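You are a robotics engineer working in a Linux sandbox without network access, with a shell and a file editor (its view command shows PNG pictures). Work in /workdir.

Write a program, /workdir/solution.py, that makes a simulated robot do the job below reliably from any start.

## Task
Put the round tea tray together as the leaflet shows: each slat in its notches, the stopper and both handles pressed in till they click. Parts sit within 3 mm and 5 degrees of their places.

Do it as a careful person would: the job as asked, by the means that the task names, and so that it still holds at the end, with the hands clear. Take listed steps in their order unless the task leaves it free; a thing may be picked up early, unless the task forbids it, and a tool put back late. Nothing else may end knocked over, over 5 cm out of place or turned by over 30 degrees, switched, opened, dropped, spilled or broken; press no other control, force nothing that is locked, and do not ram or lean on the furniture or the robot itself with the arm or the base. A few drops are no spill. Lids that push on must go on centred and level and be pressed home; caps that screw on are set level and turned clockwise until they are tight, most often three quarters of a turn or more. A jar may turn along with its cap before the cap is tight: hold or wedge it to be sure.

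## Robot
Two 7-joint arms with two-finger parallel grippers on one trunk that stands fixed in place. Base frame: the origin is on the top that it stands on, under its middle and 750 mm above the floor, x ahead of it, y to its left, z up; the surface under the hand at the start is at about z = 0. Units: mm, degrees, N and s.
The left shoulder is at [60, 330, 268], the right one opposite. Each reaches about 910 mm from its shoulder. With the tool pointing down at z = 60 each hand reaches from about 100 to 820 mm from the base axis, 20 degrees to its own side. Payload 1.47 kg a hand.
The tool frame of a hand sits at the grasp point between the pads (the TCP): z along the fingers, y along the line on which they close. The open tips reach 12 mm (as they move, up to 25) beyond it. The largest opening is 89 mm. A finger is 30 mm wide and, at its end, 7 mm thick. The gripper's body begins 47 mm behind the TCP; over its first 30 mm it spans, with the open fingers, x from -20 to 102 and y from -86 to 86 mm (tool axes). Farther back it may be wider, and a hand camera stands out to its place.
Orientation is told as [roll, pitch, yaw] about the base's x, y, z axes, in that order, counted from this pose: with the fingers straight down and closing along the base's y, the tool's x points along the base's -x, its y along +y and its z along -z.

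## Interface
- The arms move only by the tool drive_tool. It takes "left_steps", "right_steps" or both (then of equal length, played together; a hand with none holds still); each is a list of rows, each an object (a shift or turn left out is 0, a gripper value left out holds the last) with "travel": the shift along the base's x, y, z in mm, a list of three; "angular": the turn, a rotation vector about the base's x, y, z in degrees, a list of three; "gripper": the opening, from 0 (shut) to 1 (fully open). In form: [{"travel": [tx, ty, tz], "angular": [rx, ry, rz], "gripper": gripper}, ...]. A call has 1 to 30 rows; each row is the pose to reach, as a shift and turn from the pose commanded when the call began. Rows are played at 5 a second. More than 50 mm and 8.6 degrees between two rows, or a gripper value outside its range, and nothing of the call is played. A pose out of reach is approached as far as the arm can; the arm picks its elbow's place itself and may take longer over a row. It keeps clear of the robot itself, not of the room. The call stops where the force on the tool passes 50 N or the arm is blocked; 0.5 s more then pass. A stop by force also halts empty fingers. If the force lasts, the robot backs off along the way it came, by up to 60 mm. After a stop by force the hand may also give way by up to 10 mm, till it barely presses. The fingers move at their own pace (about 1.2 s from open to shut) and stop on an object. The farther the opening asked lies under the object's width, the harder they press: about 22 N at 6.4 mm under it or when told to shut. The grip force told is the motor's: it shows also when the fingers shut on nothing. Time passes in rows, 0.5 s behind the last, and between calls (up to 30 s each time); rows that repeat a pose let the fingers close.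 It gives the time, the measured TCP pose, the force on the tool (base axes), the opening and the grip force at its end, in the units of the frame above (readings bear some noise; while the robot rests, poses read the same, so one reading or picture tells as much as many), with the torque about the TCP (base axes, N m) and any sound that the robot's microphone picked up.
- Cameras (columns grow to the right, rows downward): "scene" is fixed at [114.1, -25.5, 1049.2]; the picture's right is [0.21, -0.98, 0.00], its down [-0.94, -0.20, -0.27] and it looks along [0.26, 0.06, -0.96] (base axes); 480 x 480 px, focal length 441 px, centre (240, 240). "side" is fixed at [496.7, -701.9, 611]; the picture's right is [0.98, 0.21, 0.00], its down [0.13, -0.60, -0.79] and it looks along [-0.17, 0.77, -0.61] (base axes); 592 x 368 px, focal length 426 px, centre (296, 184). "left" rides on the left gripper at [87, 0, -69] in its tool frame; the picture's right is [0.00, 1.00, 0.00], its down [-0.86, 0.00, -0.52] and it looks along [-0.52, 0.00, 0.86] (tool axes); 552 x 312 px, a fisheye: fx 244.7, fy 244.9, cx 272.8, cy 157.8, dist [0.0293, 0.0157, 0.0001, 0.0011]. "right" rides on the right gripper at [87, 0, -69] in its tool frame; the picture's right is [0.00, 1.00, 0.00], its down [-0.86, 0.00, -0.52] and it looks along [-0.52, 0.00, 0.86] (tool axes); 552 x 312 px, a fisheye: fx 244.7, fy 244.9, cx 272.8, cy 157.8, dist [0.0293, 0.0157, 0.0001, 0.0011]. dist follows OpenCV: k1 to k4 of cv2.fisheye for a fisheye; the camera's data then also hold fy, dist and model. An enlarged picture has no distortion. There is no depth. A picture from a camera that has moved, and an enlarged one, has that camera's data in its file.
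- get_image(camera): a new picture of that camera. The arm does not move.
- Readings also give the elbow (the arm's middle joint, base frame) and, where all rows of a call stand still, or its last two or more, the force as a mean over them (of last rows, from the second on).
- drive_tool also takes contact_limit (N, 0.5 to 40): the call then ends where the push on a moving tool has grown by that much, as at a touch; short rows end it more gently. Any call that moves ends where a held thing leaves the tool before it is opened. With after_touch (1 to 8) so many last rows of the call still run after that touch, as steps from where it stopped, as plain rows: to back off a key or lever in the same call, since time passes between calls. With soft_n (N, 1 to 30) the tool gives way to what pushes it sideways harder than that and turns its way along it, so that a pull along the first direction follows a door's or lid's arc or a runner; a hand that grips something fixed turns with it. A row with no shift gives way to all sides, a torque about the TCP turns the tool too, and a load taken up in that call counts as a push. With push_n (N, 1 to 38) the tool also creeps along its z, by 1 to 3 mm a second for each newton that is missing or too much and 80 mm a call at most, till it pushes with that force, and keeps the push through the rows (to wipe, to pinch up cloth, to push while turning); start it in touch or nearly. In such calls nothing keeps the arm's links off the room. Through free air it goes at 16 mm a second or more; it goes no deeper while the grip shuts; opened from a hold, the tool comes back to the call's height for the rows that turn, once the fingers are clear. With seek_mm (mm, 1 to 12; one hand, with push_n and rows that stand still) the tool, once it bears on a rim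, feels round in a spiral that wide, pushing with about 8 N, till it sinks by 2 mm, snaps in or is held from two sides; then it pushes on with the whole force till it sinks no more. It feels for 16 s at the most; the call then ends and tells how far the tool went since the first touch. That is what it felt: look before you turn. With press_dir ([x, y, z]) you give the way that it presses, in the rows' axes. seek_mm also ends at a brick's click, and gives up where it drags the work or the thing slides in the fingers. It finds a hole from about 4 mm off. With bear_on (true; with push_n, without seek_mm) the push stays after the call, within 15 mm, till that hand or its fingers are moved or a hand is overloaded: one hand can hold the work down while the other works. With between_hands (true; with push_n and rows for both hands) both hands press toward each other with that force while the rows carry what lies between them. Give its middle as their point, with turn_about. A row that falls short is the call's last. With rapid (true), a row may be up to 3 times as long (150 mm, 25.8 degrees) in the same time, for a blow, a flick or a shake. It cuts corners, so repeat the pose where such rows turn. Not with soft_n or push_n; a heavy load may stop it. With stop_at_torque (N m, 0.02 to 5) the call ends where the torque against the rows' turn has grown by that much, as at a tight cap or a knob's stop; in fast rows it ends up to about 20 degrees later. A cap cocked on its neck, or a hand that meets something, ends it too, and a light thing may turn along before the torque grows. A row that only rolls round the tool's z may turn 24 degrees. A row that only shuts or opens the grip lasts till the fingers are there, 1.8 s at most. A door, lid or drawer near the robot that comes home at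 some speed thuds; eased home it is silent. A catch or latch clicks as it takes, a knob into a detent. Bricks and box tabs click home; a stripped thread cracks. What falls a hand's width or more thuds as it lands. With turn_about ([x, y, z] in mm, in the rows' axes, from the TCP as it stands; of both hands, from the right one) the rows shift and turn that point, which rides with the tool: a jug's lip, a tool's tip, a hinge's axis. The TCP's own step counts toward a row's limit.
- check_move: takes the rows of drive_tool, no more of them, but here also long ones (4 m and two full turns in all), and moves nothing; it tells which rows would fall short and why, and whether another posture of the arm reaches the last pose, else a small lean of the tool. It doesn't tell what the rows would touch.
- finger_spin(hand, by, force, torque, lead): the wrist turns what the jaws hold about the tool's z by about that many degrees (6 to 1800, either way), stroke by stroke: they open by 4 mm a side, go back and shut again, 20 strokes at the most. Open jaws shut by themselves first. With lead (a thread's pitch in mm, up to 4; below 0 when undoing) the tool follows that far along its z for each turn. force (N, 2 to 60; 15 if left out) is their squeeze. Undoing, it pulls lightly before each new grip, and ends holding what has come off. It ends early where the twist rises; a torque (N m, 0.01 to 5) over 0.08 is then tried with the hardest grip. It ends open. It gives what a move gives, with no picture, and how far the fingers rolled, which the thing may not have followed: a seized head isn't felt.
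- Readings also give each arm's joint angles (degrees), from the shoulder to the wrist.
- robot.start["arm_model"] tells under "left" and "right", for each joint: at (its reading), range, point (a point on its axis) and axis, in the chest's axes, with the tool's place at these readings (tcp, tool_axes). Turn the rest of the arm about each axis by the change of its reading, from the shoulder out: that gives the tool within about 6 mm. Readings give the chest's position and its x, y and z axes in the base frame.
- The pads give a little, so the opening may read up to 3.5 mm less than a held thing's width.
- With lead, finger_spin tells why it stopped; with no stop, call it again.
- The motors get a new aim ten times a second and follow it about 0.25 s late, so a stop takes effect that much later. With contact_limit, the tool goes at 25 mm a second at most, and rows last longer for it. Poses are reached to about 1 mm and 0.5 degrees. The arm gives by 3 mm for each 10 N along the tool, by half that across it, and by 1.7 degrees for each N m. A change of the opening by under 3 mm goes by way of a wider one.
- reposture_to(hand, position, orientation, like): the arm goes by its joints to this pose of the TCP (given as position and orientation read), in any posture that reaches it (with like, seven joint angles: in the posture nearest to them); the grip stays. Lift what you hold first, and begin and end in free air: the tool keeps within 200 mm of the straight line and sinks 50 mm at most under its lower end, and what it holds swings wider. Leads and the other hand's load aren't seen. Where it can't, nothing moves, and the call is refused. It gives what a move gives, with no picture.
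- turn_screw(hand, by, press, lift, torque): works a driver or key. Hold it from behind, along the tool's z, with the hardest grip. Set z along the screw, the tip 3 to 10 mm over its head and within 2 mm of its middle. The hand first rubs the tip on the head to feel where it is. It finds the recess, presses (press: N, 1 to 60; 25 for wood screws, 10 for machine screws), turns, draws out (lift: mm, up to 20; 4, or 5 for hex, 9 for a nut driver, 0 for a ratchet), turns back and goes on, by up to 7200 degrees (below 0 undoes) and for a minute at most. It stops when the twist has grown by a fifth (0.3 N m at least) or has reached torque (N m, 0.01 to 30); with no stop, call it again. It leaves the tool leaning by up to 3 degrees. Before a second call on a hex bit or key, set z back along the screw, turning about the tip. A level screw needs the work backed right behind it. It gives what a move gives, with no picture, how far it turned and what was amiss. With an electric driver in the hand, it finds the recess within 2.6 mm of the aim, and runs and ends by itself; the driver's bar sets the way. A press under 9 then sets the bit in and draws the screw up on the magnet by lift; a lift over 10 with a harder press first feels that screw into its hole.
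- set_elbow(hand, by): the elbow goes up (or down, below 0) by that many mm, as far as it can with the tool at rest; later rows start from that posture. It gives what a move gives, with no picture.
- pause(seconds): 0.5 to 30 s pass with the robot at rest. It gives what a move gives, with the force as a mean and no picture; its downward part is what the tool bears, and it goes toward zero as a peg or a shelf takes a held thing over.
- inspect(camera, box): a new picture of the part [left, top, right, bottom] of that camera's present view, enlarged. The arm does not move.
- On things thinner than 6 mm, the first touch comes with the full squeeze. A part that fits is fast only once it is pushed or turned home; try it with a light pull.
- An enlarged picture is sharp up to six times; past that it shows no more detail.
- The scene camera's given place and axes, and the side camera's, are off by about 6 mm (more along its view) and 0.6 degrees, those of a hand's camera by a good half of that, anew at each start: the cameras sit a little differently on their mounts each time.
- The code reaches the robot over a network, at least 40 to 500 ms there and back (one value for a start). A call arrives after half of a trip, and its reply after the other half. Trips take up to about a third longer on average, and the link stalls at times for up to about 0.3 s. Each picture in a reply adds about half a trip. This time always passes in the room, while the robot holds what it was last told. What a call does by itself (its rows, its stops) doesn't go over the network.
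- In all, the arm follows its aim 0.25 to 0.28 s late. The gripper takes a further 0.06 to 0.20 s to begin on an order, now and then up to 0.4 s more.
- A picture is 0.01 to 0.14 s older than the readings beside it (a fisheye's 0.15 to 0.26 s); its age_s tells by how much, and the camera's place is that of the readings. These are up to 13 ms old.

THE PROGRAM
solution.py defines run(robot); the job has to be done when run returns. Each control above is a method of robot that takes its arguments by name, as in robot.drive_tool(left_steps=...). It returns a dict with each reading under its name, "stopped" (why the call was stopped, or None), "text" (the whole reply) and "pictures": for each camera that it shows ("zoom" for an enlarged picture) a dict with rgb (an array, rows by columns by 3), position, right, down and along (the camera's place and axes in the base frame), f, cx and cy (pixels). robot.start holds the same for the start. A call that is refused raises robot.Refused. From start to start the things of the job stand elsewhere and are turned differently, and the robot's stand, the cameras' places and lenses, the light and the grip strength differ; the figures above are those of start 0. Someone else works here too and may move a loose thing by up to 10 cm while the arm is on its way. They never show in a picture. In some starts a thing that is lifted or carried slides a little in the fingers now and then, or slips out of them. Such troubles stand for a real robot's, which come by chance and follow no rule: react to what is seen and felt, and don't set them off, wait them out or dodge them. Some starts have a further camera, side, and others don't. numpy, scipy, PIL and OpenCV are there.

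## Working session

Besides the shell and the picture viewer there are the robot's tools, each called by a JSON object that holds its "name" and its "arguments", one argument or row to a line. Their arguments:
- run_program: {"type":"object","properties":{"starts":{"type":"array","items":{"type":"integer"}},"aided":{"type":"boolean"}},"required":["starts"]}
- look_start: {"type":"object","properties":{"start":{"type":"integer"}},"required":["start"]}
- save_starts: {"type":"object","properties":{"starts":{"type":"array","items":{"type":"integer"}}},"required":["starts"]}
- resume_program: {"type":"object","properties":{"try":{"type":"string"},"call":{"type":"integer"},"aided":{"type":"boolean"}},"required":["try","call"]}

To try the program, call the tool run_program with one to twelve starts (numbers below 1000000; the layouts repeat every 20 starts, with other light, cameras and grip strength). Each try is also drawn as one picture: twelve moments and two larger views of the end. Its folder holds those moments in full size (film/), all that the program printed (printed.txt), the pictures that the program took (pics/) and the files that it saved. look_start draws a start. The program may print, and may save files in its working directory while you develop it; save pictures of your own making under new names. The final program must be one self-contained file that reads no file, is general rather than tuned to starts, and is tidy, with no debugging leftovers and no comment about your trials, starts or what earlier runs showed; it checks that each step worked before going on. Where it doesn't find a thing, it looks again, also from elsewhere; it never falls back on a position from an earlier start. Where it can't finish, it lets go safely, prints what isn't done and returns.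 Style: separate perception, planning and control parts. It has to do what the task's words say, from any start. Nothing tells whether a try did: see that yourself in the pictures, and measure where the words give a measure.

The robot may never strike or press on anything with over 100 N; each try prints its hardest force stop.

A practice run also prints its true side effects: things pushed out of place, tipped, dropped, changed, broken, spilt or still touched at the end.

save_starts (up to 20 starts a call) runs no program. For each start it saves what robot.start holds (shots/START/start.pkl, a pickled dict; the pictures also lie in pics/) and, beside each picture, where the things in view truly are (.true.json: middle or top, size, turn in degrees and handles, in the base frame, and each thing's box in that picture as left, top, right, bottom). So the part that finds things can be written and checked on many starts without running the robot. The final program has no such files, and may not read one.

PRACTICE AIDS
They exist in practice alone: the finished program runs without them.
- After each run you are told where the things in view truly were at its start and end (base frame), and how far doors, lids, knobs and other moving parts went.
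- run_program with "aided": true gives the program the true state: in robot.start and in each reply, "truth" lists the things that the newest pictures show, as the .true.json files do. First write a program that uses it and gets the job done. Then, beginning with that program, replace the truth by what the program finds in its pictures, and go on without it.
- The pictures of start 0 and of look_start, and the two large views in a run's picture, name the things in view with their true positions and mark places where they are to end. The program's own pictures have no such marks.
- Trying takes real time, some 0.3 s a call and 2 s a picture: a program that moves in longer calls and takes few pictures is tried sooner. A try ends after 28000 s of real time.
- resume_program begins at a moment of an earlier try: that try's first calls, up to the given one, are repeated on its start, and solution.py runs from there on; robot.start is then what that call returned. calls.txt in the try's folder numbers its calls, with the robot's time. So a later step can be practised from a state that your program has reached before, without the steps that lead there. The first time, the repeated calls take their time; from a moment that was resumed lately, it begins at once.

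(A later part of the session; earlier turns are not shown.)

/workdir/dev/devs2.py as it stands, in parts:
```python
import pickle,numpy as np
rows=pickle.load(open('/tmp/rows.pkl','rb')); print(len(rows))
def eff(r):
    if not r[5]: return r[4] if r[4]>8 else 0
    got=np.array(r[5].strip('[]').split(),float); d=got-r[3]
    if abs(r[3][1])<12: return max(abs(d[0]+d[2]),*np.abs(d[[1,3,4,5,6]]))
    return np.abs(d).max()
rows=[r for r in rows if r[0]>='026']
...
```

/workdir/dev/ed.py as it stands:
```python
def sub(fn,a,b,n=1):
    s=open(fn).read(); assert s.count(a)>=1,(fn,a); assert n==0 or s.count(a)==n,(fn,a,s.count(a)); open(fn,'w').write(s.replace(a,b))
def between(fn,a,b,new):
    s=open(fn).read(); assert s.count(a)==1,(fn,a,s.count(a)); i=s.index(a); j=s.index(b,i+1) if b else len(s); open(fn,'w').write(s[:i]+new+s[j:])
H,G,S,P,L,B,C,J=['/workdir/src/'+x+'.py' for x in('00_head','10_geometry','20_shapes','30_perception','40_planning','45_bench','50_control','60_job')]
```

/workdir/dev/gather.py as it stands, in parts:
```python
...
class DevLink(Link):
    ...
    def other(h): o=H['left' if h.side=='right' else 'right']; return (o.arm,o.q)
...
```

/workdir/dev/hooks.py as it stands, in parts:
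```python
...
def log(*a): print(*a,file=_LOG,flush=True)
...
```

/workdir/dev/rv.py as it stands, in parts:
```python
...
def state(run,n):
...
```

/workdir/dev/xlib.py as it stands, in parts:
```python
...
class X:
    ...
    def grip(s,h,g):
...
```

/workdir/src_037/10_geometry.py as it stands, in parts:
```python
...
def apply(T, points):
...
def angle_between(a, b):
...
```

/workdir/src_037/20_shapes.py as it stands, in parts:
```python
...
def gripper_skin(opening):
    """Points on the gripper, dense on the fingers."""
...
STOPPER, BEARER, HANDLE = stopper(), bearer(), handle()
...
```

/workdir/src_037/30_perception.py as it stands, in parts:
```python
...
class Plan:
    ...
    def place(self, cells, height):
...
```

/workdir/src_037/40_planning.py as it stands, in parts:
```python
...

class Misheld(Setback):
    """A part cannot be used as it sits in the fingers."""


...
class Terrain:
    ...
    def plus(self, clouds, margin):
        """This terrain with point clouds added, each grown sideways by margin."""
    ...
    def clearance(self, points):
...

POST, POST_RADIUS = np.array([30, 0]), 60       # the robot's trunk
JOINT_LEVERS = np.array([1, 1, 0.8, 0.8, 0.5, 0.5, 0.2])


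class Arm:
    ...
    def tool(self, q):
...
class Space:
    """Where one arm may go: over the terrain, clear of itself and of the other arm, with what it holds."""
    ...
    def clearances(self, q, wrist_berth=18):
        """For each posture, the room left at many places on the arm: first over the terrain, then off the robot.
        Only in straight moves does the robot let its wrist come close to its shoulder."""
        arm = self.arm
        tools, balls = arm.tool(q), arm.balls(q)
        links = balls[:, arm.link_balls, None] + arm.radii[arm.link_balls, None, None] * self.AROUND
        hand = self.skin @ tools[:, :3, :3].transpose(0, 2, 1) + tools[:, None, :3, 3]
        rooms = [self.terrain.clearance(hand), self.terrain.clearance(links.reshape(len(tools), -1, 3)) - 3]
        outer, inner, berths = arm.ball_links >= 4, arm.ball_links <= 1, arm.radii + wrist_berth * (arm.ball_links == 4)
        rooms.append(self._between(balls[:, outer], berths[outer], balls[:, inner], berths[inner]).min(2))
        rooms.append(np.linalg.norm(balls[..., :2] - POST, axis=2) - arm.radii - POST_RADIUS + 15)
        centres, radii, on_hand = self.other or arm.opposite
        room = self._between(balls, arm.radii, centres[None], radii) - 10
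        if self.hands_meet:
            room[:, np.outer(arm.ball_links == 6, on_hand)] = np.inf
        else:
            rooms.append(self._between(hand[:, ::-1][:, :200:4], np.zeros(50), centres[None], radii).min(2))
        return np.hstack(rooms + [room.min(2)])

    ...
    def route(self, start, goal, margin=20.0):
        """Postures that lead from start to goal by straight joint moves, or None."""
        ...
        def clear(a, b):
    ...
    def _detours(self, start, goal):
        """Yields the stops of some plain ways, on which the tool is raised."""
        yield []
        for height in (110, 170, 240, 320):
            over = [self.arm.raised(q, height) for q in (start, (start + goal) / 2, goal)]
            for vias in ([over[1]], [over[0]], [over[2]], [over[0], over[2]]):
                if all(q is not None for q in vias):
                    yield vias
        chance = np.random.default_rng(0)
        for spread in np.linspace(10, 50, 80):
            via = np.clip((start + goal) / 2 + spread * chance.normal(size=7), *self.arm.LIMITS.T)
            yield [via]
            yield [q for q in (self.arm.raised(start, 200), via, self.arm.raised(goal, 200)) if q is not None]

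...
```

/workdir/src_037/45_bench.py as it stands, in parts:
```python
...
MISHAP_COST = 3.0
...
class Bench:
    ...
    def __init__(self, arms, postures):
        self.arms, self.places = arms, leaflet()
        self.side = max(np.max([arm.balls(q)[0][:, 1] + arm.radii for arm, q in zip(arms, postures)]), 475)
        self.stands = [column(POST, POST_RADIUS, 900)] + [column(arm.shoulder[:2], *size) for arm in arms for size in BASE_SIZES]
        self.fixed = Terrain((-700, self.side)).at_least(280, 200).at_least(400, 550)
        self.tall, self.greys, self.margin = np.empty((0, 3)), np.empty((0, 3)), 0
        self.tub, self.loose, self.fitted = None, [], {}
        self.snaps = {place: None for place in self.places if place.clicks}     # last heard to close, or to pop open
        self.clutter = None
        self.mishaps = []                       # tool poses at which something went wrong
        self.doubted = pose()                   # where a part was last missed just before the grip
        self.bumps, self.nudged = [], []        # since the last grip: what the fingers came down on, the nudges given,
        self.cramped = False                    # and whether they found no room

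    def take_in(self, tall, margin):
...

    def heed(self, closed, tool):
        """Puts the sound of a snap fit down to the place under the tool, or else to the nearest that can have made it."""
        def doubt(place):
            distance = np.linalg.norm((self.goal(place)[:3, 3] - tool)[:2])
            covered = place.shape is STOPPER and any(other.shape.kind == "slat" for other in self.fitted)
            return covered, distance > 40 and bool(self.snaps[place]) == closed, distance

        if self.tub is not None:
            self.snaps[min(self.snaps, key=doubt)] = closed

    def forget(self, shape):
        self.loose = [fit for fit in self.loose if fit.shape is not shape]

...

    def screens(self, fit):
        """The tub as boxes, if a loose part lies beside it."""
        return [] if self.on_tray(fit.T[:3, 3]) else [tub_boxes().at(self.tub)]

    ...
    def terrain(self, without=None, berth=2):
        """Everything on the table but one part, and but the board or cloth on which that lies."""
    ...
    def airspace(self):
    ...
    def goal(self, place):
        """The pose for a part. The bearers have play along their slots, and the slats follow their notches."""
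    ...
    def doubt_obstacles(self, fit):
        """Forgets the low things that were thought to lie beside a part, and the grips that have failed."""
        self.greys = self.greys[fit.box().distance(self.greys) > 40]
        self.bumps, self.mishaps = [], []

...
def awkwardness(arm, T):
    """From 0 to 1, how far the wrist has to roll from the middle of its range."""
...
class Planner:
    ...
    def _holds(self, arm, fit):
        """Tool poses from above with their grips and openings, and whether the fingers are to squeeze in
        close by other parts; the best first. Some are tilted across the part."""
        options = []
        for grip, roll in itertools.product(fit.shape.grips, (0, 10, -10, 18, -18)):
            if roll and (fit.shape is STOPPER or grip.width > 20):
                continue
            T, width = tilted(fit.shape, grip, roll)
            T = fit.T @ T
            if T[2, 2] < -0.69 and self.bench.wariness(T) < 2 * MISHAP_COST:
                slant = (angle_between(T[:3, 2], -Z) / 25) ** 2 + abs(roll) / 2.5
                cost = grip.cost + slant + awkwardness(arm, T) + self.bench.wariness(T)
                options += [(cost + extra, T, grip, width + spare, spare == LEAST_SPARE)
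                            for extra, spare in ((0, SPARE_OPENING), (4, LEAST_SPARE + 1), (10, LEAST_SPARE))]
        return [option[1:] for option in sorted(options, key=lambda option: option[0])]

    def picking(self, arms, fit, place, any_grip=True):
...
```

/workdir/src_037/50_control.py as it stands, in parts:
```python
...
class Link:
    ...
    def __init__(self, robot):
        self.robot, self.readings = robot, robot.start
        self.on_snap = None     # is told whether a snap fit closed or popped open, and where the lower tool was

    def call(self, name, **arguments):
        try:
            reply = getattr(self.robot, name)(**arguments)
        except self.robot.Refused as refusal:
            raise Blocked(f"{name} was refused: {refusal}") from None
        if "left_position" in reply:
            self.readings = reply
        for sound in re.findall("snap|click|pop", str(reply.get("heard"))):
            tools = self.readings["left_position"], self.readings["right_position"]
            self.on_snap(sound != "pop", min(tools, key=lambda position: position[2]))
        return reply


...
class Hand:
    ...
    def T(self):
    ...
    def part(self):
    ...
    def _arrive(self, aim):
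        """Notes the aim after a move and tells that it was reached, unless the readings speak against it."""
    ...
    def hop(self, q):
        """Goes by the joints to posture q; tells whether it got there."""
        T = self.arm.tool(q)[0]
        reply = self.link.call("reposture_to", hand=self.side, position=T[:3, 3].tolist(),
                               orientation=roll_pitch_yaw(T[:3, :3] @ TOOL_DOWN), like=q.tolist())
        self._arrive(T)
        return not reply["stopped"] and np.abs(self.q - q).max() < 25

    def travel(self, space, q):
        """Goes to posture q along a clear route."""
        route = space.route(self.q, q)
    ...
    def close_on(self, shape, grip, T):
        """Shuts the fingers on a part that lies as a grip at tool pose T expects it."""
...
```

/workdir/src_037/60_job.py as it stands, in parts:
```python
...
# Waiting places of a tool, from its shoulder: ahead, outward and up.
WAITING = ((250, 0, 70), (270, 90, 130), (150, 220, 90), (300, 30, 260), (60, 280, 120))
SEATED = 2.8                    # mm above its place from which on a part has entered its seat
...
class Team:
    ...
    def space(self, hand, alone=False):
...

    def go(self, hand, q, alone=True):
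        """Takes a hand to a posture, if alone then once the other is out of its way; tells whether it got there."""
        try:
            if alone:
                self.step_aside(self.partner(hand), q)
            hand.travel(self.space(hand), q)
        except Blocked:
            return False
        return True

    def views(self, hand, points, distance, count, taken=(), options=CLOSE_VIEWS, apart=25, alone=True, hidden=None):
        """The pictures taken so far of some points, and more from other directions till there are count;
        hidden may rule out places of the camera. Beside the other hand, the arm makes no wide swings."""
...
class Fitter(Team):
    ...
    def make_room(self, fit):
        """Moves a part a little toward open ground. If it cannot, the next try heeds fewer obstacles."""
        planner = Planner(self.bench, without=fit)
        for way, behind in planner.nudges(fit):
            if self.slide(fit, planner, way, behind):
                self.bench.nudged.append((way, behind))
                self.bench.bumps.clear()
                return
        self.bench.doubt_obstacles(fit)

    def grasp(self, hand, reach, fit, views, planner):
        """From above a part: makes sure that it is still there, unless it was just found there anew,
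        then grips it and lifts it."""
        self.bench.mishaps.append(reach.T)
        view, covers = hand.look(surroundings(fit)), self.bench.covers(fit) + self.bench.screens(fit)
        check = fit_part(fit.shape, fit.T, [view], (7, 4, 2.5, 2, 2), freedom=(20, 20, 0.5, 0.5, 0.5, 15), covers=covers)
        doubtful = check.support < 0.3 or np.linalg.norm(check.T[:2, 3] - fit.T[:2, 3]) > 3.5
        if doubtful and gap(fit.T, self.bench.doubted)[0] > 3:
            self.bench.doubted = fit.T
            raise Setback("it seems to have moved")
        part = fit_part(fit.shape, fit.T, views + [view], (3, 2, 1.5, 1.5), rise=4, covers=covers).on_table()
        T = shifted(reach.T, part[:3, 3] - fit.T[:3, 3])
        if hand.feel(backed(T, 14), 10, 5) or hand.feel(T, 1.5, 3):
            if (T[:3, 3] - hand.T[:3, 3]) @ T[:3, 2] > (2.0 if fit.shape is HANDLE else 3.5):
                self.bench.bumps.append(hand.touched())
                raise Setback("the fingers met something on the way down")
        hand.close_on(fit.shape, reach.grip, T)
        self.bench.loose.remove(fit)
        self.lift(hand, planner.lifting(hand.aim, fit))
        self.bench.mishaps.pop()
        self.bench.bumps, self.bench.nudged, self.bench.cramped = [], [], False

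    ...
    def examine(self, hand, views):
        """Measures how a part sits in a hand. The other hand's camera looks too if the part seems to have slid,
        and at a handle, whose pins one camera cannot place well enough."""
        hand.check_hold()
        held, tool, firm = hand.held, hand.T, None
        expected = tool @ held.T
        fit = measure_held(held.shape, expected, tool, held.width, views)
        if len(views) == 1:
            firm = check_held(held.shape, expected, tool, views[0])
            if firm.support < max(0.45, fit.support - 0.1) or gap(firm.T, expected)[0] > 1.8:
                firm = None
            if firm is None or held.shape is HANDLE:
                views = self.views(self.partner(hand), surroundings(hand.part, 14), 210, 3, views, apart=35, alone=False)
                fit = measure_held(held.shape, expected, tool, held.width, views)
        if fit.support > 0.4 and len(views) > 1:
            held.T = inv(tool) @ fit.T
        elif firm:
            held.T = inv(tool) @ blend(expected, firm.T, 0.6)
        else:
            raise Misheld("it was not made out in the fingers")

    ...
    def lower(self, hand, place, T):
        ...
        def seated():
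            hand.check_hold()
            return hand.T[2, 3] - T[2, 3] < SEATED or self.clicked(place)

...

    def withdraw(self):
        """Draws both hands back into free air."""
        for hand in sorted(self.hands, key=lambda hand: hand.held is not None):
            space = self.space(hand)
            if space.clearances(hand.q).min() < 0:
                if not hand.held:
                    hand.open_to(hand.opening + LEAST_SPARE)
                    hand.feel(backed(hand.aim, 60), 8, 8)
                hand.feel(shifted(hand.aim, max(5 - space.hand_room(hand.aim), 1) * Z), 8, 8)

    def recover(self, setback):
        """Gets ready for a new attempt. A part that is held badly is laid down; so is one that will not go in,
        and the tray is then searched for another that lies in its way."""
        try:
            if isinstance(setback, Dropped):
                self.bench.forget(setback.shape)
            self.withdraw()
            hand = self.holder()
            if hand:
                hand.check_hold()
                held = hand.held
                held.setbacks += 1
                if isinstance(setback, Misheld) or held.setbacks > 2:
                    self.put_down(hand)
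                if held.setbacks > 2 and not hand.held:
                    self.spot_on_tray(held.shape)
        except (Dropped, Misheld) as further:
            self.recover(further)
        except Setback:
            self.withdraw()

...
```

```bash
cd /workdir; cat src/20_shapes.py; grep -n "== grasp right T \[428.2" -A 12 runs/037_start789/log.txt | cut -c1-250; grep -n "== slide handle\[355.8" -A 3 runs/037_start789/log.txt | cut -c1-200 | head -20
```

```text
# ======================================================================
# Shapes: the gripper, the tub and the parts, with the ways to hold them
# ======================================================================

FULL_OPENING = 89.0
HALF_FINGER = 15.5
CAMERA_MOUNT = pose((86.7, 0, -69.2), frame_from(x=Y, z=(-0.5177, 0, 0.8556)))


def tip_reach(opening):
    """How far the finger tips stand beyond the TCP."""
    return np.sqrt(55.0 ** 2 - (opening / 2 - 9) ** 2) - 30.2


def gripper_boxes(opening):
    """The gripper in its tool frame; the first four boxes are the fingers."""
    y, tip, x = opening / 2, tip_reach(opening), HALF_FINGER
    fingers = [(-x, x, s * y, s * (y + 7), tip - 40, tip) for s in (1, -1)]
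    fingers += [(-9, 9, s * (y + 7), s * (y + 13.5), tip - 40, tip - 10.5) for s in (1, -1)]
    linkage = [(-x, x, s * max(y - 8, 0), s * (y + 19), tip - 56, tip - 38) for s in (1, -1)]
    linkage += [(-x, x, -52 - 0.38 * opening, 52 + 0.38 * opening, -85, tip - 54)]
    body = [(-22, 30, -52, 52, -80, -46), (-38, 38, -52, 52, -175, -78), (-57, -33, -16, 16, -119, -80),
            (70, 110, -14, 14, -98, -62), (30, 85, -14, 14, -125, -80), (-38, 38, -38, 38, -250, -175)]
    return Boxes(fingers + linkage + body)


@lru_cache(maxsize=64)
def gripper_skin(opening):
    """Points on the gripper, dense on the fingers."""
    limits = gripper_boxes(opening).limits
    return np.vstack([Boxes(limits[:4]).surface(4), Boxes(limits[4:7]).surface(12), Boxes(limits[7:]).surface(22)])


def tint(red=0.0, yellow=0.0, light=0.0):
    """Weights on log R, G, B that measure red over green, green over blue, and brightness."""
    return np.array([red, yellow - red, -yellow], np.float32) + np.float32(light / 3)


LIGHT = tint(light=1)
# A finish is the tint by which it stands out, and the range of its red against its yellow.
PALE, DARK = (tint(0.3, 0.8, 0.18), (-9, 0.055)), (tint(1, -0.2, 0.06), (0.035, 0.6))
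BRASS, RED = (tint(0, 0.7, 0.12), (-9, 0.07)), (tint(0.6, -0.2, 0), (0.45, 9))


def block(x0, x1, y0, y1, z0, z1):
    return np.array(list(itertools.product((x0, x1), (y0, y1), (z0, z1))), float)


def turned(*profile, x=0.0):
    """Corners of an upright round piece with the given (radius, height) rings."""
    return np.vstack([ring(radius, z, 24, (x, 0)) for radius, z in profile])


@dataclass(eq=False)
class Grip:
    T: np.ndarray       # the tool in the part's frame
    width: float
    cost: float
    fits: bool          # the part can be fitted in this grip


def grips(point, approach, closing, width, cost=0.0, fits=False, leans=(0, 15, -15, 30, -30)):
    """Grips whose finger tips reach down to point, both ways round and leaning about the closing line."""
    found = []
    for sign, lean in itertools.product((1, -1), leans):
        upright = frame_from(y=sign * np.asarray(closing), z=approach)
        R = upright @ rot(lean * Y)
        low_corner = -np.sign(lean) * HALF_FINGER * R[:, 0]
        aside = low_corner @ upright[:, 0] * (1 - 0.8 * min(abs(lean) / 30, 1))
        tips = np.asarray(point, float) - low_corner + aside * upright[:, 0]
        found.append(Grip(pose(tips - tip_reach(width) * R[:, 2], R), width, cost + (lean / 20) ** 2, fits))
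    return found


class Shape:
    """A part as convex pieces about its middle: x along it, z up when it is fitted."""

    def __init__(self, name, finish, pieces, symmetries, holds):
        self.name, self.kind, self.pieces, self.symmetries = name, name.split()[-1], pieces, symmetries
        self.tint, self.shade = finish
        self.long = self.kind in ("slat", "bearer")
        self.corners = np.vstack(pieces)
        self.size = np.ptp(self.corners, axis=0)
        self.grips = sorted(holds, key=lambda grip: grip.cost)
        self.skin = np.vstack([self._skin(piece) for piece in pieces])
        self.outline = self.skin[np.unique(np.floor(self.skin / 5), axis=0, return_index=True)[1]]

    @staticmethod
    def _skin(piece):
        lines = [np.linspace(a, b, int((b - a) / 1.2) + 2) for a, b in zip(piece.min(0), piece.max(0))]
        grid = np.stack(np.meshgrid(*lines), -1).reshape(-1, 3)
        faces = ConvexHull(piece).equations
        outside = (grid @ faces[:, :3].T + faces[:, 3]).max(1)
        return grid[(outside < 0.1) & (outside > -1.2)]

    def resembles(self, other):
        return other is self or (self.long and other.long)

    def coloured_like(self, other):
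        return min(self.shade[1], other.shade[1]) - max(self.shade[0], other.shade[0]) > 0.1

    def lying_at(self, position, turn):
        """The ways in which the part may rest at a place; turn is the heading of a long part."""
        ways = {"slat": [(turn, 0), (turn, 90)],
                "bearer": [(turn, roll) for roll in (0, 90, -90, 180)],
                "handle": [(yaw, roll) for yaw in range(0, 360, 30) for roll in (0, 90, 180) if roll == 90 or yaw < 180],
                "stopper": [(0, 0), (0, 180)] + [(yaw, roll) for yaw in range(0, 360, 45) for roll in (40, 100)]}
        on_end = [rot(yaw * Z) @ rot(90 * Y) for yaw in range(0, 360, 30) if self.kind == "handle"]
        return [pose(position, R) for R in [rot(yaw * Z) @ rot(roll * X) for yaw, roll in ways[self.kind]] + on_end]

    def error(self, A, B):
        """Distance and angle between two poses of the part, allowing for its symmetry."""
        if self.kind == "stopper":
            return gap(A, B)[0], angle_between(A[:3, 2], B[:3, 2])
        return min((gap(A @ S, B) for S in self.symmetries), key=lambda pair: pair[1])


HALF_TURN = [pose(), spin(180 * Z)]
NOTCH_PITCH = 23.0


def slat(name, finish, length):
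    profile = (5.8, -7), (6.5, -6.3), (6.5, 6.3), (5.8, 7)
    pieces = [np.vstack([turned(*profile, x=s * (length / 2 - 6.5)) for s in (1, -1)])]
    holds = []
    for x, s in itertools.product((0, 15, -15, 35, -35, 50, -50, 63, -63), (1, -1)):
        if abs(x) < length / 2 - 5:
            holds += grips((x, 0, -1.5 * s), -s * Z, Y, 13, (x / 20) ** 2, fits=True)
            holds += grips((x, -2 * s, 0), -s * Y, Z, 14, abs(abs(x) - 40) / 8)
    return Shape(name, finish, pieces, HALF_TURN + [spin(180 * X), spin(180 * Y)], holds)


def bearer():
    pieces = [block(-79, 79, -4, 4, -12, 6)]
    for middle in NOTCH_PITCH * np.arange(-3.5, 4):
        a, b = np.clip([middle - 4.6, middle + 4.6], -79, 79)
        top = np.where(np.abs([a, b]) < 79, [a + 1.5, b - 1.5], [a, b])
        pieces.append(np.vstack([block(a, b, -4, 4, 5, 10.5), block(*top, -4, 4, 11, 12)]))
    holds = []
    for x in (0, 15, -15, 28, -28):
        holds += grips((x, 0, -2), -Z, Y, 8, (x / 20) ** 2, fits=True)
    for x, s in itertools.product((23, -23, 46, -46, 68, -68), (1, -1)):
        holds += grips((x, -2 * s, 0), -s * Y, Z, 24, abs(abs(x) - 46) / 15, leans=(0, 10, -10))
        holds += grips((x, 0, 2 * s), s * Z, Y, 8, abs(abs(x) - 46) / 15)
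    return Shape("bearer", PALE, pieces, HALF_TURN, holds)


def handle():
    def section(s, angle):
        out = np.array([s * np.cos(np.radians(angle)), 0, np.sin(np.radians(angle))])
        return np.array([s * 11, 0, 7.5]) + 10 * out + ring(4, 0, 16)[:, :2] @ np.array([out, Y])

    pieces = [np.vstack([section(1, 90), section(-1, 90)])]
    for s in (1, -1):
        pieces += [np.vstack([section(s, a), section(s, a + 22.5)]) for a in np.arange(0, 90, 22.5)]
        pieces += [turned((r, z0), (r, z1), x=21 * s) for r, z0, z1 in ((4, -12, 7.5), (5.5, -14.5, -11.5), (3, -21.5, -14))]
    holds = []
    for s in (1, -1):
        holds += grips((8 * s, 0, 0), -Z, Y, 8, fits=True, leans=(0, 15, -15, 30, -30, 40, -40))
        holds += grips((5 * s, 0, 0), -Z, Y, 8, 0.3, fits=True, leans=(0, 15, -15))
        holds += grips((17 * s, 0, 0), -Z, Y, 8, 2.5, fits=True, leans=(0, 15, -15, 30, -30, 36, -36))
        holds += grips((24 * s, 0, 0), -Z, Y, 8, 4)
        holds += grips((0, -4 * s, 5), -s * Y, X, 50, leans=(0, 20, -20))
        holds += grips((0, -4 * s, 8), -s * Y, X, 50, 0.5, leans=(0, 10, -10))
        holds += grips((0, -4.5 * s, -14), -s * Y, X, 53, 2, leans=(0, 10, -10))
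        holds += grips((0, -3.8 * s, 17.5), -s * Y, Z, 8, 3, leans=(22, -22, 30, -30, 40, -40))
        holds += grips((26 * s, 0, -4), Z, Y, 11, 3) + grips((13 * s, 0, -17), -s * X, Y, 11, 3)
        holds += grips((11 * s, 0, 15), -s * X, Y, 8, 4)
    holds += grips((0, 0, -6), -Z, X, 50, 5, fits=True)
    return Shape("handle", BRASS, pieces, HALF_TURN, holds)


def stopper():
    pieces = [turned((3.8, -11), (4.6, -10.2), (4.6, -4)), turned((9.5, -5), (9.5, -2)), turned((7, -3), (7, 9.5), (5.8, 11))]
    turns = [spin(angle * Z) for angle in range(0, 360, 30)]
    holds = grips((0, 0, -0.5), -Z, Y, 14, fits=True, leans=(0, 15, 22, 30, 37, 44))
    holds += grips((0, 0, 3.5), -Z, Y, 14, 1, fits=True, leans=(0, 20))
    holds += grips((0, 0, -1), Z, Y, 19, leans=(0, 20)) + grips((9, 0, -1), Z, Y, 19, 1.5, leans=(0,))
    holds += grips((0, 0, -6), Z, Y, 9, 1, leans=(0,))
    for grip, swing in itertools.product(grips((-5, 0, -15), -X, Y, 19, leans=(0,)), (0, 9, 16)):
        holds.append(Grip(swung(grip.T, -3.5 * Z, swing * Y), 19, swing / 20, False))
    holds += grips((-5.5, 0, -3.5), -X, Y, 19, 1, leans=(25, -25, 35, -35, 45, -45))
    holds = [Grip(S @ grip.T, grip.width, grip.cost, grip.fits) for grip in holds for S in turns]
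    return Shape("stopper", RED, pieces, turns, holds)


STOPPER, BEARER, HANDLE = stopper(), bearer(), handle()
SLATS = [slat("longest dark slat", DARK, 168), slat("long pale slat", PALE, 161),
         slat("short dark slat", DARK, 138), slat("short pale slat", PALE, 84)]

# The tub's frame: x along the bearers, y from ear to ear, z up from the table.
TUB_RADIUS, TUB_HEIGHT, TUB_FLOOR = 95.0, 42.0, 10.0
BEARER_Y, HOLE_X, HOLE_Y = 26.3, 21.0, 106.1
BOARD_HEIGHT, CLOTH_HEIGHT = 7.5, 17.0


@dataclass(eq=False)
class Place:
    """Where a part belongs in the tub's frame; it enters its seat depth mm above that."""
    shape: Shape
    T: np.ndarray
    depth: float
    clicks: bool = False


def leaflet():
    """The places in the order in which they are filled."""
    places = [Place(STOPPER, pose((0, 0, TUB_FLOOR + 5)), 6, clicks=True)]
    places += [Place(BEARER, pose((0, s * BEARER_Y, TUB_FLOOR + 12)), 12) for s in (1, -1)]
    for notch in (0, 1, -1, 2, -2, 3, -3):
        places.append(Place(SLATS[abs(notch)], pose((notch * NOTCH_PITCH, 0, TUB_FLOOR + 25), rot(90 * Z)), 6))
    return places + [Place(HANDLE, pose((0, s * HOLE_Y, TUB_HEIGHT + 13.3)), 8, clicks=True) for s in (1, -1)]


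def tub_boxes():
    """The tub's outer form, with its ears."""
    body = [(-x, x, -y, y, 0, TUB_HEIGHT) for x, y, _ in ring(TUB_RADIUS + 1, 0, 60)[1:15]]
    return Boxes(body + [(-32, 32, -115, 115, TUB_HEIGHT - 10, TUB_HEIGHT)])


@lru_cache(maxsize=1)
def tub_skin():
    """Points over the tub's floor, rim and ears."""
    x, y = np.mgrid[-96:96:0.7, -116:116:0.7].reshape(2, -1)
    radius = np.hypot(x, y)
    inside = (radius < TUB_RADIUS) | ((np.abs(x) < 32) & (np.abs(y) < 115.2))
    return np.column_stack([x, y, np.where(radius > 88, TUB_HEIGHT, TUB_FLOOR)])[inside]
```

```bash
cd /workdir; grep -a -n "grasp right T \[ *428.2" -A 12 runs/037_start789/log.txt | cut -c1-250; grep -a -n "slide handle\[ *355.8" -A 2 runs/037_start789/log.txt | cut -c1-200 | head -12; grep -a -h "== grasp" runs/0[23]*/log.txt | grep -a handle | sed -E 's/.*grip \(([0-9]+), ([0-9.]+),.*/\1 \2/' | sort | uniq -c | sort -k1nr | head -30
```

```text
917:== grasp right T [ 428.2 -355.4   27.2] yaw 84.0 pitch 4.4 roll -178.1 grip (53, 2.25, array([  0. ,  19.8, -13.7])) handle[ 428.7 -343.6    6.1]   [real 1149 cpu 54]
918-  #454 t=737 inspe r  {'box': [199, 82, 348, 203]}  
919- fit in grasp [454] handle [ 428.3 -344.3    6. ] yaw 173.5 pitch 1.9 roll 95.2 s 0.61 l 247 from [ 428.7 -343.6    6.1] yaw 174.2 pitch 1.9 roll 95.6
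920- fit in grasp [447, 449, 454] handle [ 428.6 -344.1    5. ] yaw 173.9 pitch 1.4 roll 94.1 s 0.68 l 253 from [ 428.7 -343.6    6.1] yaw 174.2 pitch 1.9 roll 95.6
921-  #455 t=740 drive r (6, array([ -1.2,   3.2, -46. ]), '') {'contact_limit': 5} -> [427.5, -357.8, 41.6] F [0.5, 0.2, -0.2] o 62.0 g 0.0  
922-  #456 t=743 drive r (11, array([ -0.4,   1.1, -14. ]), '') {'contact_limit': 3} -> [427.8, -355.6, 27.4] F [0.2, 0.9, 0.0] o 62.0 g 0.3 row 11 : TOUCH 
923-  #457 t=745 drive r (2, array([], dtype=float64), 0.0)  -> [435.0, -357.1, 35.2] F [0.2, -0.5, 2.5] o 0.0 g 15.2 row 2 : the held thing left the tool 
924-      TEXT right joints allow a turn about the tool's z of: [280.0, -80.0] | stopped in row 2 (right hand): the held thing left the tool; the commanded pose is now the measured one
925-   SETBACK grasp Setback the fingers did not close on it as they should
926-   SETBACK pick Setback the fingers did not close on it as they should
927-   SETBACK fetch Setback the fingers did not close on it as they should
928-== recover  [real 1159 cpu 55]
929-  #458 t=746 drive r (2, array([], dtype=float64), 0.04157303370786517)  -> [434.9, -357.1, 35.0] F [0.6, -0.3, 2.6] o 0.0 g 2.5  
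1175:== slide handle[ 355.8 -341.     6. ]    [real 1453 cpu 73]
1176:== slide handle[ 355.8 -341.     6. ]    [real 1453 cpu 73]
1177:== slide handle[ 355.8 -341.     6. ]    [real 1453 cpu 73]
1178:== slide handle[ 355.8 -341.     6. ]    [real 1453 cpu 74]
1179:== slide handle[ 355.8 -341.     6. ]    [real 1454 cpu 74]
1180:== slide handle[ 355.8 -341.     6. ]    [real 1454 cpu 74]
1181:== slide handle[ 355.8 -341.     6. ]    [real 1454 cpu 75]
1182:== slide handle[ 355.8 -341.     6. ]    [real 1455 cpu 75]
1183:== slide handle[ 355.8 -341.     6. ]    [real 1455 cpu 75]
1184-  #577 t=957 drive r (2, array([], dtype=float64), 0.0)  -> [367.6, -340.3, 103.4] F [0.3, -0.3, 0.8] o 0.0 g 22.9  
1185-  #578 t=960 repos r   -> [405.6, -359.8, 92.6] F [0.4, 0.1, -0.9] o 0.0 g 22.5  
     81 8 0.0
     30 50 0.0
     25 50 1.0
     21 53 2.25
     19 8 4.21
     16 8 0.5625
     12 8 5.25
     10 8 2.25
      9 50 0.25
      9 53 2.0
      8 8 3.0625
      6 50 0.75
      5 8 4.75
      4 11 3.0
      4 8 4.5625
      4 8 7.0
      3 50 7.25
      3 8 2.5
      3 8 5.74
      2 50 5.5625
      1 11 5.25
      1 50 1.25
      1 8 4.0
      1 8 6.25
```

```bash
cd /workdir; python dev/vw.py /tmp/a.png 450 037_start789:447,449,454; cat > dev/g53.py <<'E'
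import glob,re,collections
C=collections.defaultdict(collections.Counter)
for f in sorted(glob.glob('/workdir/runs/0[23]*/log.txt')):
    L=open(f,errors='ignore').read().split('\n')
    for i,l in enumerate(L):
        m=re.match(r'== grasp.*grip \((\d+), ([\d.]+),.*\) (\w[\w ]*)\[',l)
        if m:
            out='ok'
            for k in L[i+1:i+40]:
                if k.startswith('==') and 'work_free' not in k: break
                if 'SETBACK grasp' in k: out=k.split()[2]+' '+' '.join(k.split()[3:7]); break
            C[(m[3].split()[-1],m[1],m[2] if m[3]=='handle' and m[1]=='53' else '')][out+(' @789' if '789' in f and out!='ok' else '')]+=1
for k in sorted(C): print(k,dict(C[k]))
E
python dev/g53.py
```

```text
('bearer', '24', '') {'Setback the fingers met something': 17, 'ok': 20, 'Dropped it slipped out of': 2}
('bearer', '8', '') {'ok': 200, 'Setback it has moved': 14, 'Dropped it slipped out of': 3, 'Setback the fingers met something': 2}
('handle', '11', '') {'ok': 4, 'Setback it has moved': 1}
('handle', '50', '') {'ok': 58, 'Setback the fingers met something': 11, 'Dropped it slipped out of': 1, 'Setback the fingers did not': 6}
('handle', '53', '2.0') {'ok': 8, 'Setback the fingers met something': 1}
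('handle', '53', '2.25') {'Dropped it slipped out of': 2, 'ok': 4, 'Setback the fingers did not': 3, 'Setback the fingers did not @789': 11, 'Setback the fingers met something @789': 1}
('handle', '8', '') {'ok': 149, 'Setback the fingers met something': 14, 'Setback it is caught on': 1, 'Dropped it slipped out of': 2, 'Dropped it slipped out of @789': 1}
('slat', '13', '') {'ok': 679, 'Setback the fingers met something': 5, 'Setback the fingers did not': 5, 'Setback it has moved': 3, 'Dropped it slipped out of': 2, 'Setback the fingers did not @789': 1}
('slat', '14', '') {'ok': 75, 'Setback the fingers did not': 6, 'Setback it has moved': 23, 'Dropped it slipped out of': 4, 'Setback the fingers met something': 5}
('stopper', '14', '') {'ok': 86, 'Setback the fingers met something': 2, 'Setback it has moved': 3}
('stopper', '19', '') {'ok': 40, 'Setback the fingers met something': 5}
('stopper', '9', '') {'ok': 9}
```

View /tmp/a.png

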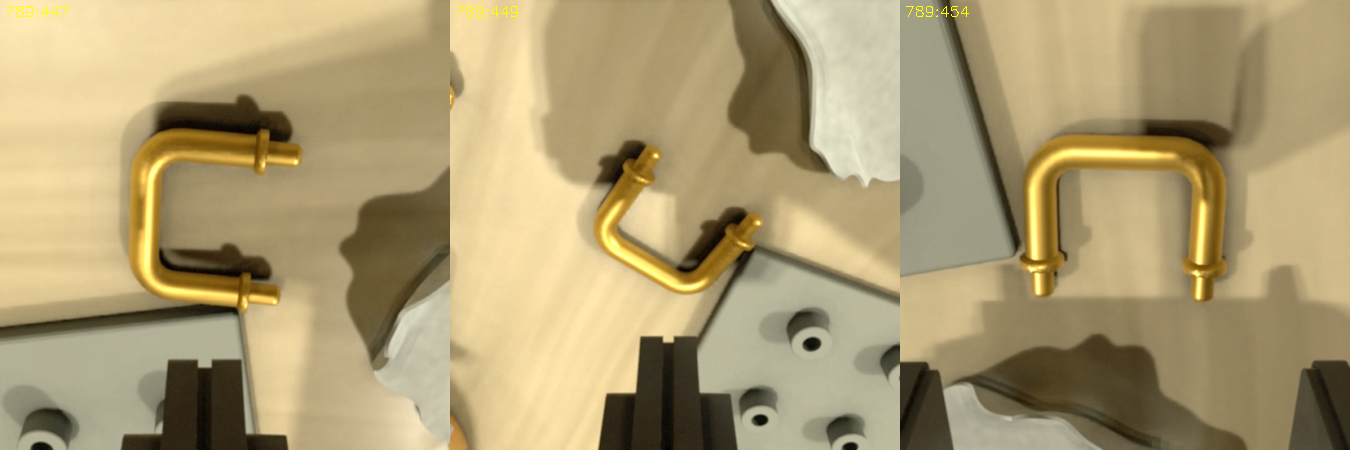

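```bash
cd /workdir; grep -a "TEXT the" runs/037_start781/log.txt | cut -c1-260; grep -a -h "repos" runs/03*/log.txt | grep -a -o " g [0-9.-]* .*" | cut -d' ' -f4- | sort | uniq -c | sort -k1nr | head -5 | cut -c1-200
cd dev; cat > e40.py <<'E'
from ed import *
# ceiling
sub(L,'''POST, POST_RADIUS = np.array([30, 0]), 60       # the robot's trunk
''','''POST, POST_RADIUS = np.array([30, 0]), 60       # the robot's trunk
CEILING = 500.0         # with the tool above this, the robot may take another posture than the one asked for
''')
sub(L,'''        rooms = [self.terrain.clearance(hand), self.terrain.clearance(links.reshape(len(tools), -1, 3)) - 3]
''','''        rooms = [np.minimum(self.terrain.clearance(hand), CEILING - tools[:, 2:3, 3]),
                 self.terrain.clearance(links.reshape(len(tools), -1, 3)) - 3]
''')
sub(L,'''        chance = np.random.default_rng(0)
        for spread in''','''        for height in (240, 320, 400):
            stages = (start, 170), (start, height), (goal, height), (goal, 170)
            yield [q for q in itertools.starmap(self.arm.raised, stages) if q is not None]
        chance = np.random.default_rng(0)
        for spread in''')
sub(J,'(300, 30, 260)','(300, 30, 170)')
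# bump in travel
sub(L,'''class Misheld(Setback):''','''class Bumped(Blocked):
    """On its way, a hand has met something that is taken to stand under some points."""

    def __init__(self, points):
        super().__init__("a hand met something on its way")
        self.points = points


class Misheld(Setback):''')
sub(C,'''        self._arrive(T)
        return not reply["stopped"] and''','''        self._arrive(T)
        if "force" in str(reply["stopped"]):
            skin = apply(self.T, gripper_skin(round(self.opening)))
            raise Bumped(np.minimum(skin, (np.inf, np.inf, self.T[2, 3] + 30)))
        return not reply["stopped"] and''')
s=open(J).read(); i=s.index('    def withdraw(self):'); j=s.index('    def recover(self'); w=s[i:j]
open(J,'w').write((s[:i]+s[j:]).replace('    def go(self, hand, q',w+'    def go(self, hand, q'))
sub(J,'''            hand.travel(self.space(hand), q)
        except Blocked:
''','''            hand.travel(self.space(hand), q)
        except Bumped as bump:
            self.bench.fixed = self.bench.fixed.plus([bump.points[~self.bench.near_tray(bump.points)]], 10)
            self.withdraw()
            return False
        except Blocked:
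''')
sub(B,'''    def screens(self, fit):''','''    def near_tray(self, points):
        if self.tub is None:
            return np.zeros(len(points), bool)
        return np.linalg.norm((points - self.tub[:3, 3])[:, :2], axis=1) < 190

    def screens(self, fit):''')
# sounds
between(B,'    def heed(self','    def forget','''    def heed(self, closed, tools):
        """Puts the sound of a snap fit down to the place under the lower tool at the tray,
        or else to the nearest place that can have made it."""
        def doubt(place):
            distance = np.linalg.norm((self.goal(place)[:3, 3] - tools[tools[:, 2].argmin()])[:2])
            covered = place.shape is STOPPER and any(other.shape.kind == "slat" for other in self.fitted)
            return covered, distance > 40 and bool(self.snaps[place]) == closed, distance

        tools = tools[self.near_tray(tools)]
        if len(tools):
            self.snaps[min(self.snaps, key=doubt)] = closed

''')
sub(C,'''            tools = self.readings["left_position"], self.readings["right_position"]
            self.on_snap(sound != "pop", min(tools, key=lambda position: position[2]))
''','''            self.on_snap(sound != "pop", np.array([self.readings["left_position"], self.readings["right_position"]]))
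''')
sub(C,'and where the lower tool was','and where the tools were')
# bearers
sub(J,'return hand.T[2, 3] - T[2, 3] < SEATED or','return hand.T[2, 3] - T[2, 3] < max(SEATED, place.depth - 6.5) or')
sub(J,'if firm is None or held.shape is HANDLE:','if firm is None or held.setbacks or held.shape is HANDLE:')
sub(J,'''if the part seems to have slid,
        and at a handle,''','''if the part seems to have slid
        or did not go in, and at a handle,''')
# grips that miss
sub(S,'X, 53, 2, leans=(0, 10, -10))','X, 53, 2, leans=(0,))')
sub(B,'''        self.bumps, self.nudged = [], []        # since the last grip: what the fingers came down on, the nudges given,
        self.cramped = False                    # and whether they found no room
''','''        self.start_afresh()

    def start_afresh(self):
        """Clears the notes on the trouble with getting hold of a part."""
        self.bumps = []                         # what the fingers came down on
        self.misses = []                        # the widths of the grips that did not hold
        self.nudged = []                        # the nudges given
        self.cramped = False                    # whether the fingers found no room
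''')
sub(B,'self.bumps, self.mishaps = [], []','self.bumps, self.misses, self.mishaps = [], [], []')
sub(B,'''            T = fit.T @ T
            if T[2, 2] < -0.69 and self.bench.wariness(T) < 2 * MISHAP_COST:
                slant = (angle_between(T[:3, 2], -Z) / 25) ** 2 + abs(roll) / 2.5
                cost = grip.cost + slant + awkwardness(arm, T) + self.bench.wariness(T)
''','''            T = fit.T @ T
            if T[2, 2] > -0.69:
                continue
            wariness = self.bench.wariness(T) + MISHAP_COST / 2 * self.bench.misses.count(grip.width)
            if wariness < 2 * MISHAP_COST:
                slant = (angle_between(T[:3, 2], -Z) / 25) ** 2 + abs(roll) / 2.5
                cost = grip.cost + slant + awkwardness(arm, T) + wariness
''')
sub(J,'''                self.bench.bumps.clear()
''','''                self.bench.bumps, self.bench.misses = [], []
''')
sub(J,'''        hand.close_on(fit.shape, reach.grip, T)
''','''        self.bench.misses.append(reach.grip.width)
        hand.close_on(fit.shape, reach.grip, T)
''')
sub(J,'self.bench.bumps, self.bench.nudged, self.bench.cramped = [], [], False','self.bench.start_afresh()')
E
python e40.py; cat env.py | head -30
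cat > t12.py <<'E'
from rv import *
import time
b,arms=state('037_start781',106)
sp=Space(arms[0],b.airspace(),16)
t=time.time(); r=sp.route(np.array([2,-4,0,137,17,54,55.]),np.array([14,-5,0,148,0,37,103.])); print(time.time()-t)
for q in r: print(q.round(),arms[0].tool(q)[0][:3,3].round())
exec(open('devs2.py').read().split('rows=[r for')[0])
print(rows[0])
E
python t12.py
```

```text
  11841  
    645  {'head pan, tilt': [-5.6, 65.3]}
    283  {'head pan, tilt': [5.2, 62.1]}
    137  {'stops so far': '4, the hardest at 50 N'}
    135  {'head pan, tilt': [2.4, 65.3]}
import sys,time; sys.path.insert(0,'/workdir/dev')
from ds import *
for f in ['00_head','10_geometry','20_shapes','30_perception','40_planning','45_bench']: exec(compile(open(__import__('os').environ.get('SRC','/workdir/src')+f'/{f}.py').read(),f,'exec'))
cv2.setNumThreads(1)
class FakeHand:
    def __init__(s,side): s.side=side; s.camera_error=np.zeros(6)
def toolT(r,s): return pose(r[s+'_position'],Rotation.from_euler('xyz',r[s+'_orientation'],degrees=True).as_matrix()@TOOL_DOWN)
def mkview(e,H,mode='mix',S=None):
    p=e['pic']; s=e['side']; C=pose(p['position'],frame_from(x=p['right'],z=p['along'])); Tt=toolT(e['read'],s)
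    if mode=='tcp': C=Tt@CAMERA_MOUNT
    if mode=='mix': C=blend(C,Tt@CAMERA_MOUNT,.5)
    if mode=='fk': C=Arm(s,S).tool(np.array(e['read'][s+'_joint angles']))[0]@CAMERA_MOUNT
    v=View(p,C,H[s],[gripper_boxes(e['read'][s+'_opening']).at(Tt)]); v.rgb=p['rgb']; v.e=e; return v
def shift_of(T):
    return np.array([t for t in T if t['name']=='electric kettle'][0]['centre'][:2])-(511,-140)
def hands(): return {s:FakeHand(s) for s in('left','right')}
import os
def calibrated(i,cache=True):
    L,T,S=layout(i); H=hands(); fn=f'/workdir/dev/cal_{i}.pkl'
    if cache and os.path.exists(fn): e,tub=pickle.load(open(fn,'rb'))
    else:
        T0=spot_tub([mkview(e,H) for e in L if e['tag']=='survey' and e['k']==0]); e={}
        for s in H:
            f=measure_tub(T0,[mkview(e,H) for e in L if e['tag']=='tub' and e['side']==s],rough=True,calibrate=True); e[s]=f.mount; tub=f.T
            print(i,s,round(f.support,2),f.T[:2,3]-shift_of(T)-(302,0),end=' ')
        print(); pickle.dump((e,tub),open(fn,'wb'))
    for s in H: H[s].camera_error=e[s]
    return L,T,S,H,tub
def shape_of(name):
    return {'red drain stopper':STOPPER,'notched bearer':BEARER,'brass handle':HANDLE}.get(name) or [s for s in SLATS if s.name==name][0]
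0.012134313583374023
[ 14.  -8.   0. 147.   0.  41. 103.] [ 420. -240.  110.]
[ 14.  -5.   0. 148.   0.  37. 103.] [ 420. -240.   91.]
14773
('028_start601', 'r', array([  36.,   -9.,    5.,  116.,    1.,   73., -140.]), array([  36.,   -9.,    5.,  109.,    1.,   80., -140.]), 0, None, 0.9, array([388.3, -47.2, 334.6]), False, '#1')
```

```bash
cd /workdir; grep -a -n -E "50 N|passed|force" runs/037_start781/log.txt | grep -a -v "stops so far" | cut -c1-300 | head; grep -a -n "stops so far" runs/037_start781/log.txt | head -3 | cut -c1-330;  grep -a -n -E "dev [0-9]{2,}" -B8 -A6 runs/037_start781/log.txt | cut -c1-220 | head -40
```

```text
209:  #118 t=179 repos r   -> [421.4, -242.0, 171.5] F [-0.5, -2.8, 2.4] o 16.5 g 0.1 stopped : the force on the tool passed its limit at 50 N (the readings are from after the stop) {'heard': 'click, click', 'stops so far': '1, the hardest at 50 N', 'stopped (right hand)': 'the force on the tool passed its limit at 50 N (the rea
211:      TEXT heard: click, click | stops so far: 1, the hardest at 50 N | stopped (right hand): the force on the tool passed its limit at 50 N (the readings are from after the stop); the commanded pose is now the measured one
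212:  #119 t=180 drive r (2, array([], dtype=float64), 0.19101123595505617)  -> [421.4, -242.0, 171.5] F [-0.9, -3.3, 2.0] o 16.5 g 0.1  {'stops so far': '1, the hardest at 50 N'}
73-      Q r [ 48   4  -5 118   8  65  41] [  0 -45   0 136   0  89   0] dev 0  took 2.2 cpu 0.2 other [  0 -45   0 136   0  89   0]
74-  #52 t=58 repos l   -> [281.7, -6.5, 198.8] F [0.1, -0.2, 0.5] o 88.8 g 0.0  
75-      Q l [  0 -45   0 136   0  89   0] [  54  -10    0  132    5   59 -112] dev 6  took 3.0 cpu 0.0 other [  0 -45   0 136   0  89   0]
76-  #53 t=58 inspe l  {'box': [165, 23, 380, 225]}  
77-  #54 t=60 repos l   -> [337.5, 101.9, 162.9] F [-0.2, -0.8, 0.2] o 88.8 g 0.1  
78-      Q l [  49  -10    5  132    6   60 -113] [  13  -11    0  149   58   65 -133] dev 0  took 1.9 cpu 0.1 other [  0 -45   0 136   0  89   0]
79-  #55 t=60 inspe l  {'box': [166, 55, 380, 257]}  
80-  #56 t=64 repos l   -> [324.0, -29.8, 196.4] F [-0.1, 0.0, -0.2] o 88.8 g 0.1  
81:      Q l [  13  -11    0  149   58   65 -133] [ 54  -2   0 125   0  57   0] dev 11 [ 42  -2  11 125   0  57   0] took 3.7 cpu 0.1 other [  0 -45   0 136   0  89   0]
82-  #57 t=64 inspe l  {'box': [164, 23, 381, 219]}  
83-  #58 t=65 repos l   -> [368.8, 1.4, 186.7] F [0.7, 0.0, -0.8] o 88.8 g 0.1  
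84-      Q l [ 42  -2  11 125   0  57   0] [ 44   4   0 118   8  65  41] dev 7  took 1.8 cpu 0.1 other [  0 -45   0 136   0  89   0]
85-  #59 t=65 inspe l  {'box': [163, 23, 383, 209]}  
86-  #60 t=68 repos l   -> [281.5, -62.5, 187.1] F [0.3, 0.7, 0.3] o 88.8 g 0.0  
87-      Q l [ 37   4   7 118   7  65  42] [ 64   4   0 118  -8  65 -41] dev 7  took 2.5 cpu 0.1 other [  0 -45   0 136   0  89   0]
--
195-  #111 t=158 inspe r  {'box': [209, 17, 373, 222]}  
196- measure_part [109, 111] bearer [ 416.5 -227.4   12.8] yaw 90.0 pitch 0.1 roll 0.4 s 0.83 l 589 1.1s
197-== fetch bearer[ 416.5 -227.4   12.8]  [real 283 cpu 19]
198-== pick bearer[ 416.5 -227.4   12.8]  [real 283 cpu 19]
199-  #112 t=162 drive r (2, array([], dtype=float64), 0.19101123595505617)  -> [439.7, -275.1, 135.9] F [-0.3, -0.4, 0.1] o 16.5 g 0.0  
200-  #113 t=164 repos r   -> [439.6, -276.2, 200.0] F [0.6, -0.7, -0.5] o 16.5 g 0.0  
201-      Q r [  2  -4   0 137  17  54  55] [  2 -10  -1 132  15  65  58] dev 0  took 2.3 cpu 1.3 other [  0 -45   0 136   0  89   0]
202-  #114 t=170 repos r   -> [378.4, -367.4, 571.5] F [-0.4, -0.4, -0.2] o 16.5 g 0.0  
203:      Q r [  1 -10  -1 132  15  65  58] [ -3 -57 -19 133  45  59  54] dev 187 [  12  -31  -40  105 -133  -66 -133] took 6.5 cpu 0.0 other [  0 -45   0 136   0  89   0]
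204-  #115 t=171 drive r (2, array([], dtype=float64), 0.19101123595505617)  -> [378.3, -367.5, 571.8] F [0.1, -0.2, -0.2] o 16.5 g 0.1  
205-  #116 t=175 repos r   -> [590.9, -471.7, 538.1] F [0.0, 0.9, 0.3] o 16.5 g 0.0  
206-      Q r [  12  -31  -40  105 -133  -66 -133] [ 23 -26 -33 120 -66  18 -17] dev 2  took 3.2 cpu 0.2 other [  0 -45   0 136   0  89   0]
207-  #117 t=178 repos r   -> [417.1, -242.8, 200.2] F [-1.2, -0.2, -0.3] o 16.5 g 0.0  
208-      Q r [ 20 -25 -31 120 -65  17 -17] [ 14 -18   0 140   0  58 103] dev 1  took 3.2 cpu 0.0 other [  0 -45   0 136   0  89   0]
209-  #118 t=179 repos r   -> [421.4, -242.0, 171.5] F [-0.5, -2.8, 2.4] o 16.5 g 0.1 stopped : the force on the tool passed its limit at 50 N (the readings are from after the stop) {'heard': 'click, click', 'stops so fa
210:      Q r [ 13 -17   1 139   0  59 104] [ 14  -5   0 148   0  37 103] dev 16 [ 13 -14   1 142   0  53 104] took 1.0 cpu 0.0 other [  0 -45   0 136   0  89   0]
211-      TEXT heard: click, click | stops so far: 1, the hardest at 50 N | stopped (right hand): the force on the tool passed its limit at 50 N (the readings are from after the stop); the commanded pose is now the measu
212-  #119 t=180 drive r (2, array([], dtype=float64), 0.19101123595505617)  -> [421.4, -242.0, 171.5] F [-0.9, -3.3, 2.0] o 16.5 g 0.1  {'stops so far': '1, the hardest at 50 N'}
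213-  #120 t=182 repos r   -> [421.1, -242.6, 200.2] F [0.1, -0.3, -0.4] o 16.5 g 0.1  {'stops so far': '1, the hardest at 50 N'}
214-      Q r [ 13 -14   1 142   0  53 104] [ 13 -17   1 139   0  59 103] dev 0  took 1.6 cpu 0.7 other [  0 -45   0 136   0  89   0]
215-  #121 t=184 repos r   -> [456.1, -585.6, 421.3] F [-0.9, -0.1, -0.3] o 16.5 g 0.2  {'stops so far': '1, the hardest at 50 N'}
216-      Q r [ 12 -17   1 139   0  58 103] [-74 -41  36 136  36  32  48] dev 1  took 2.4 cpu 0.0 other [  0 -45   0 136   0  89   0]
217-  #122 t=188 repos r   -> [417.2, -241.8, 199.9] F [0.1, 1.1, 0.0] o 16.5 g 0.1  {'stops so far': '1, the hardest at 50 N'}
218-      Q r [-75 -42  36 136  37  33  47] [  7 -19  -1 142  18  57 -94] dev 0  took 3.6 cpu 0.0 other [  0 -45   0 136   0  89   0]
```

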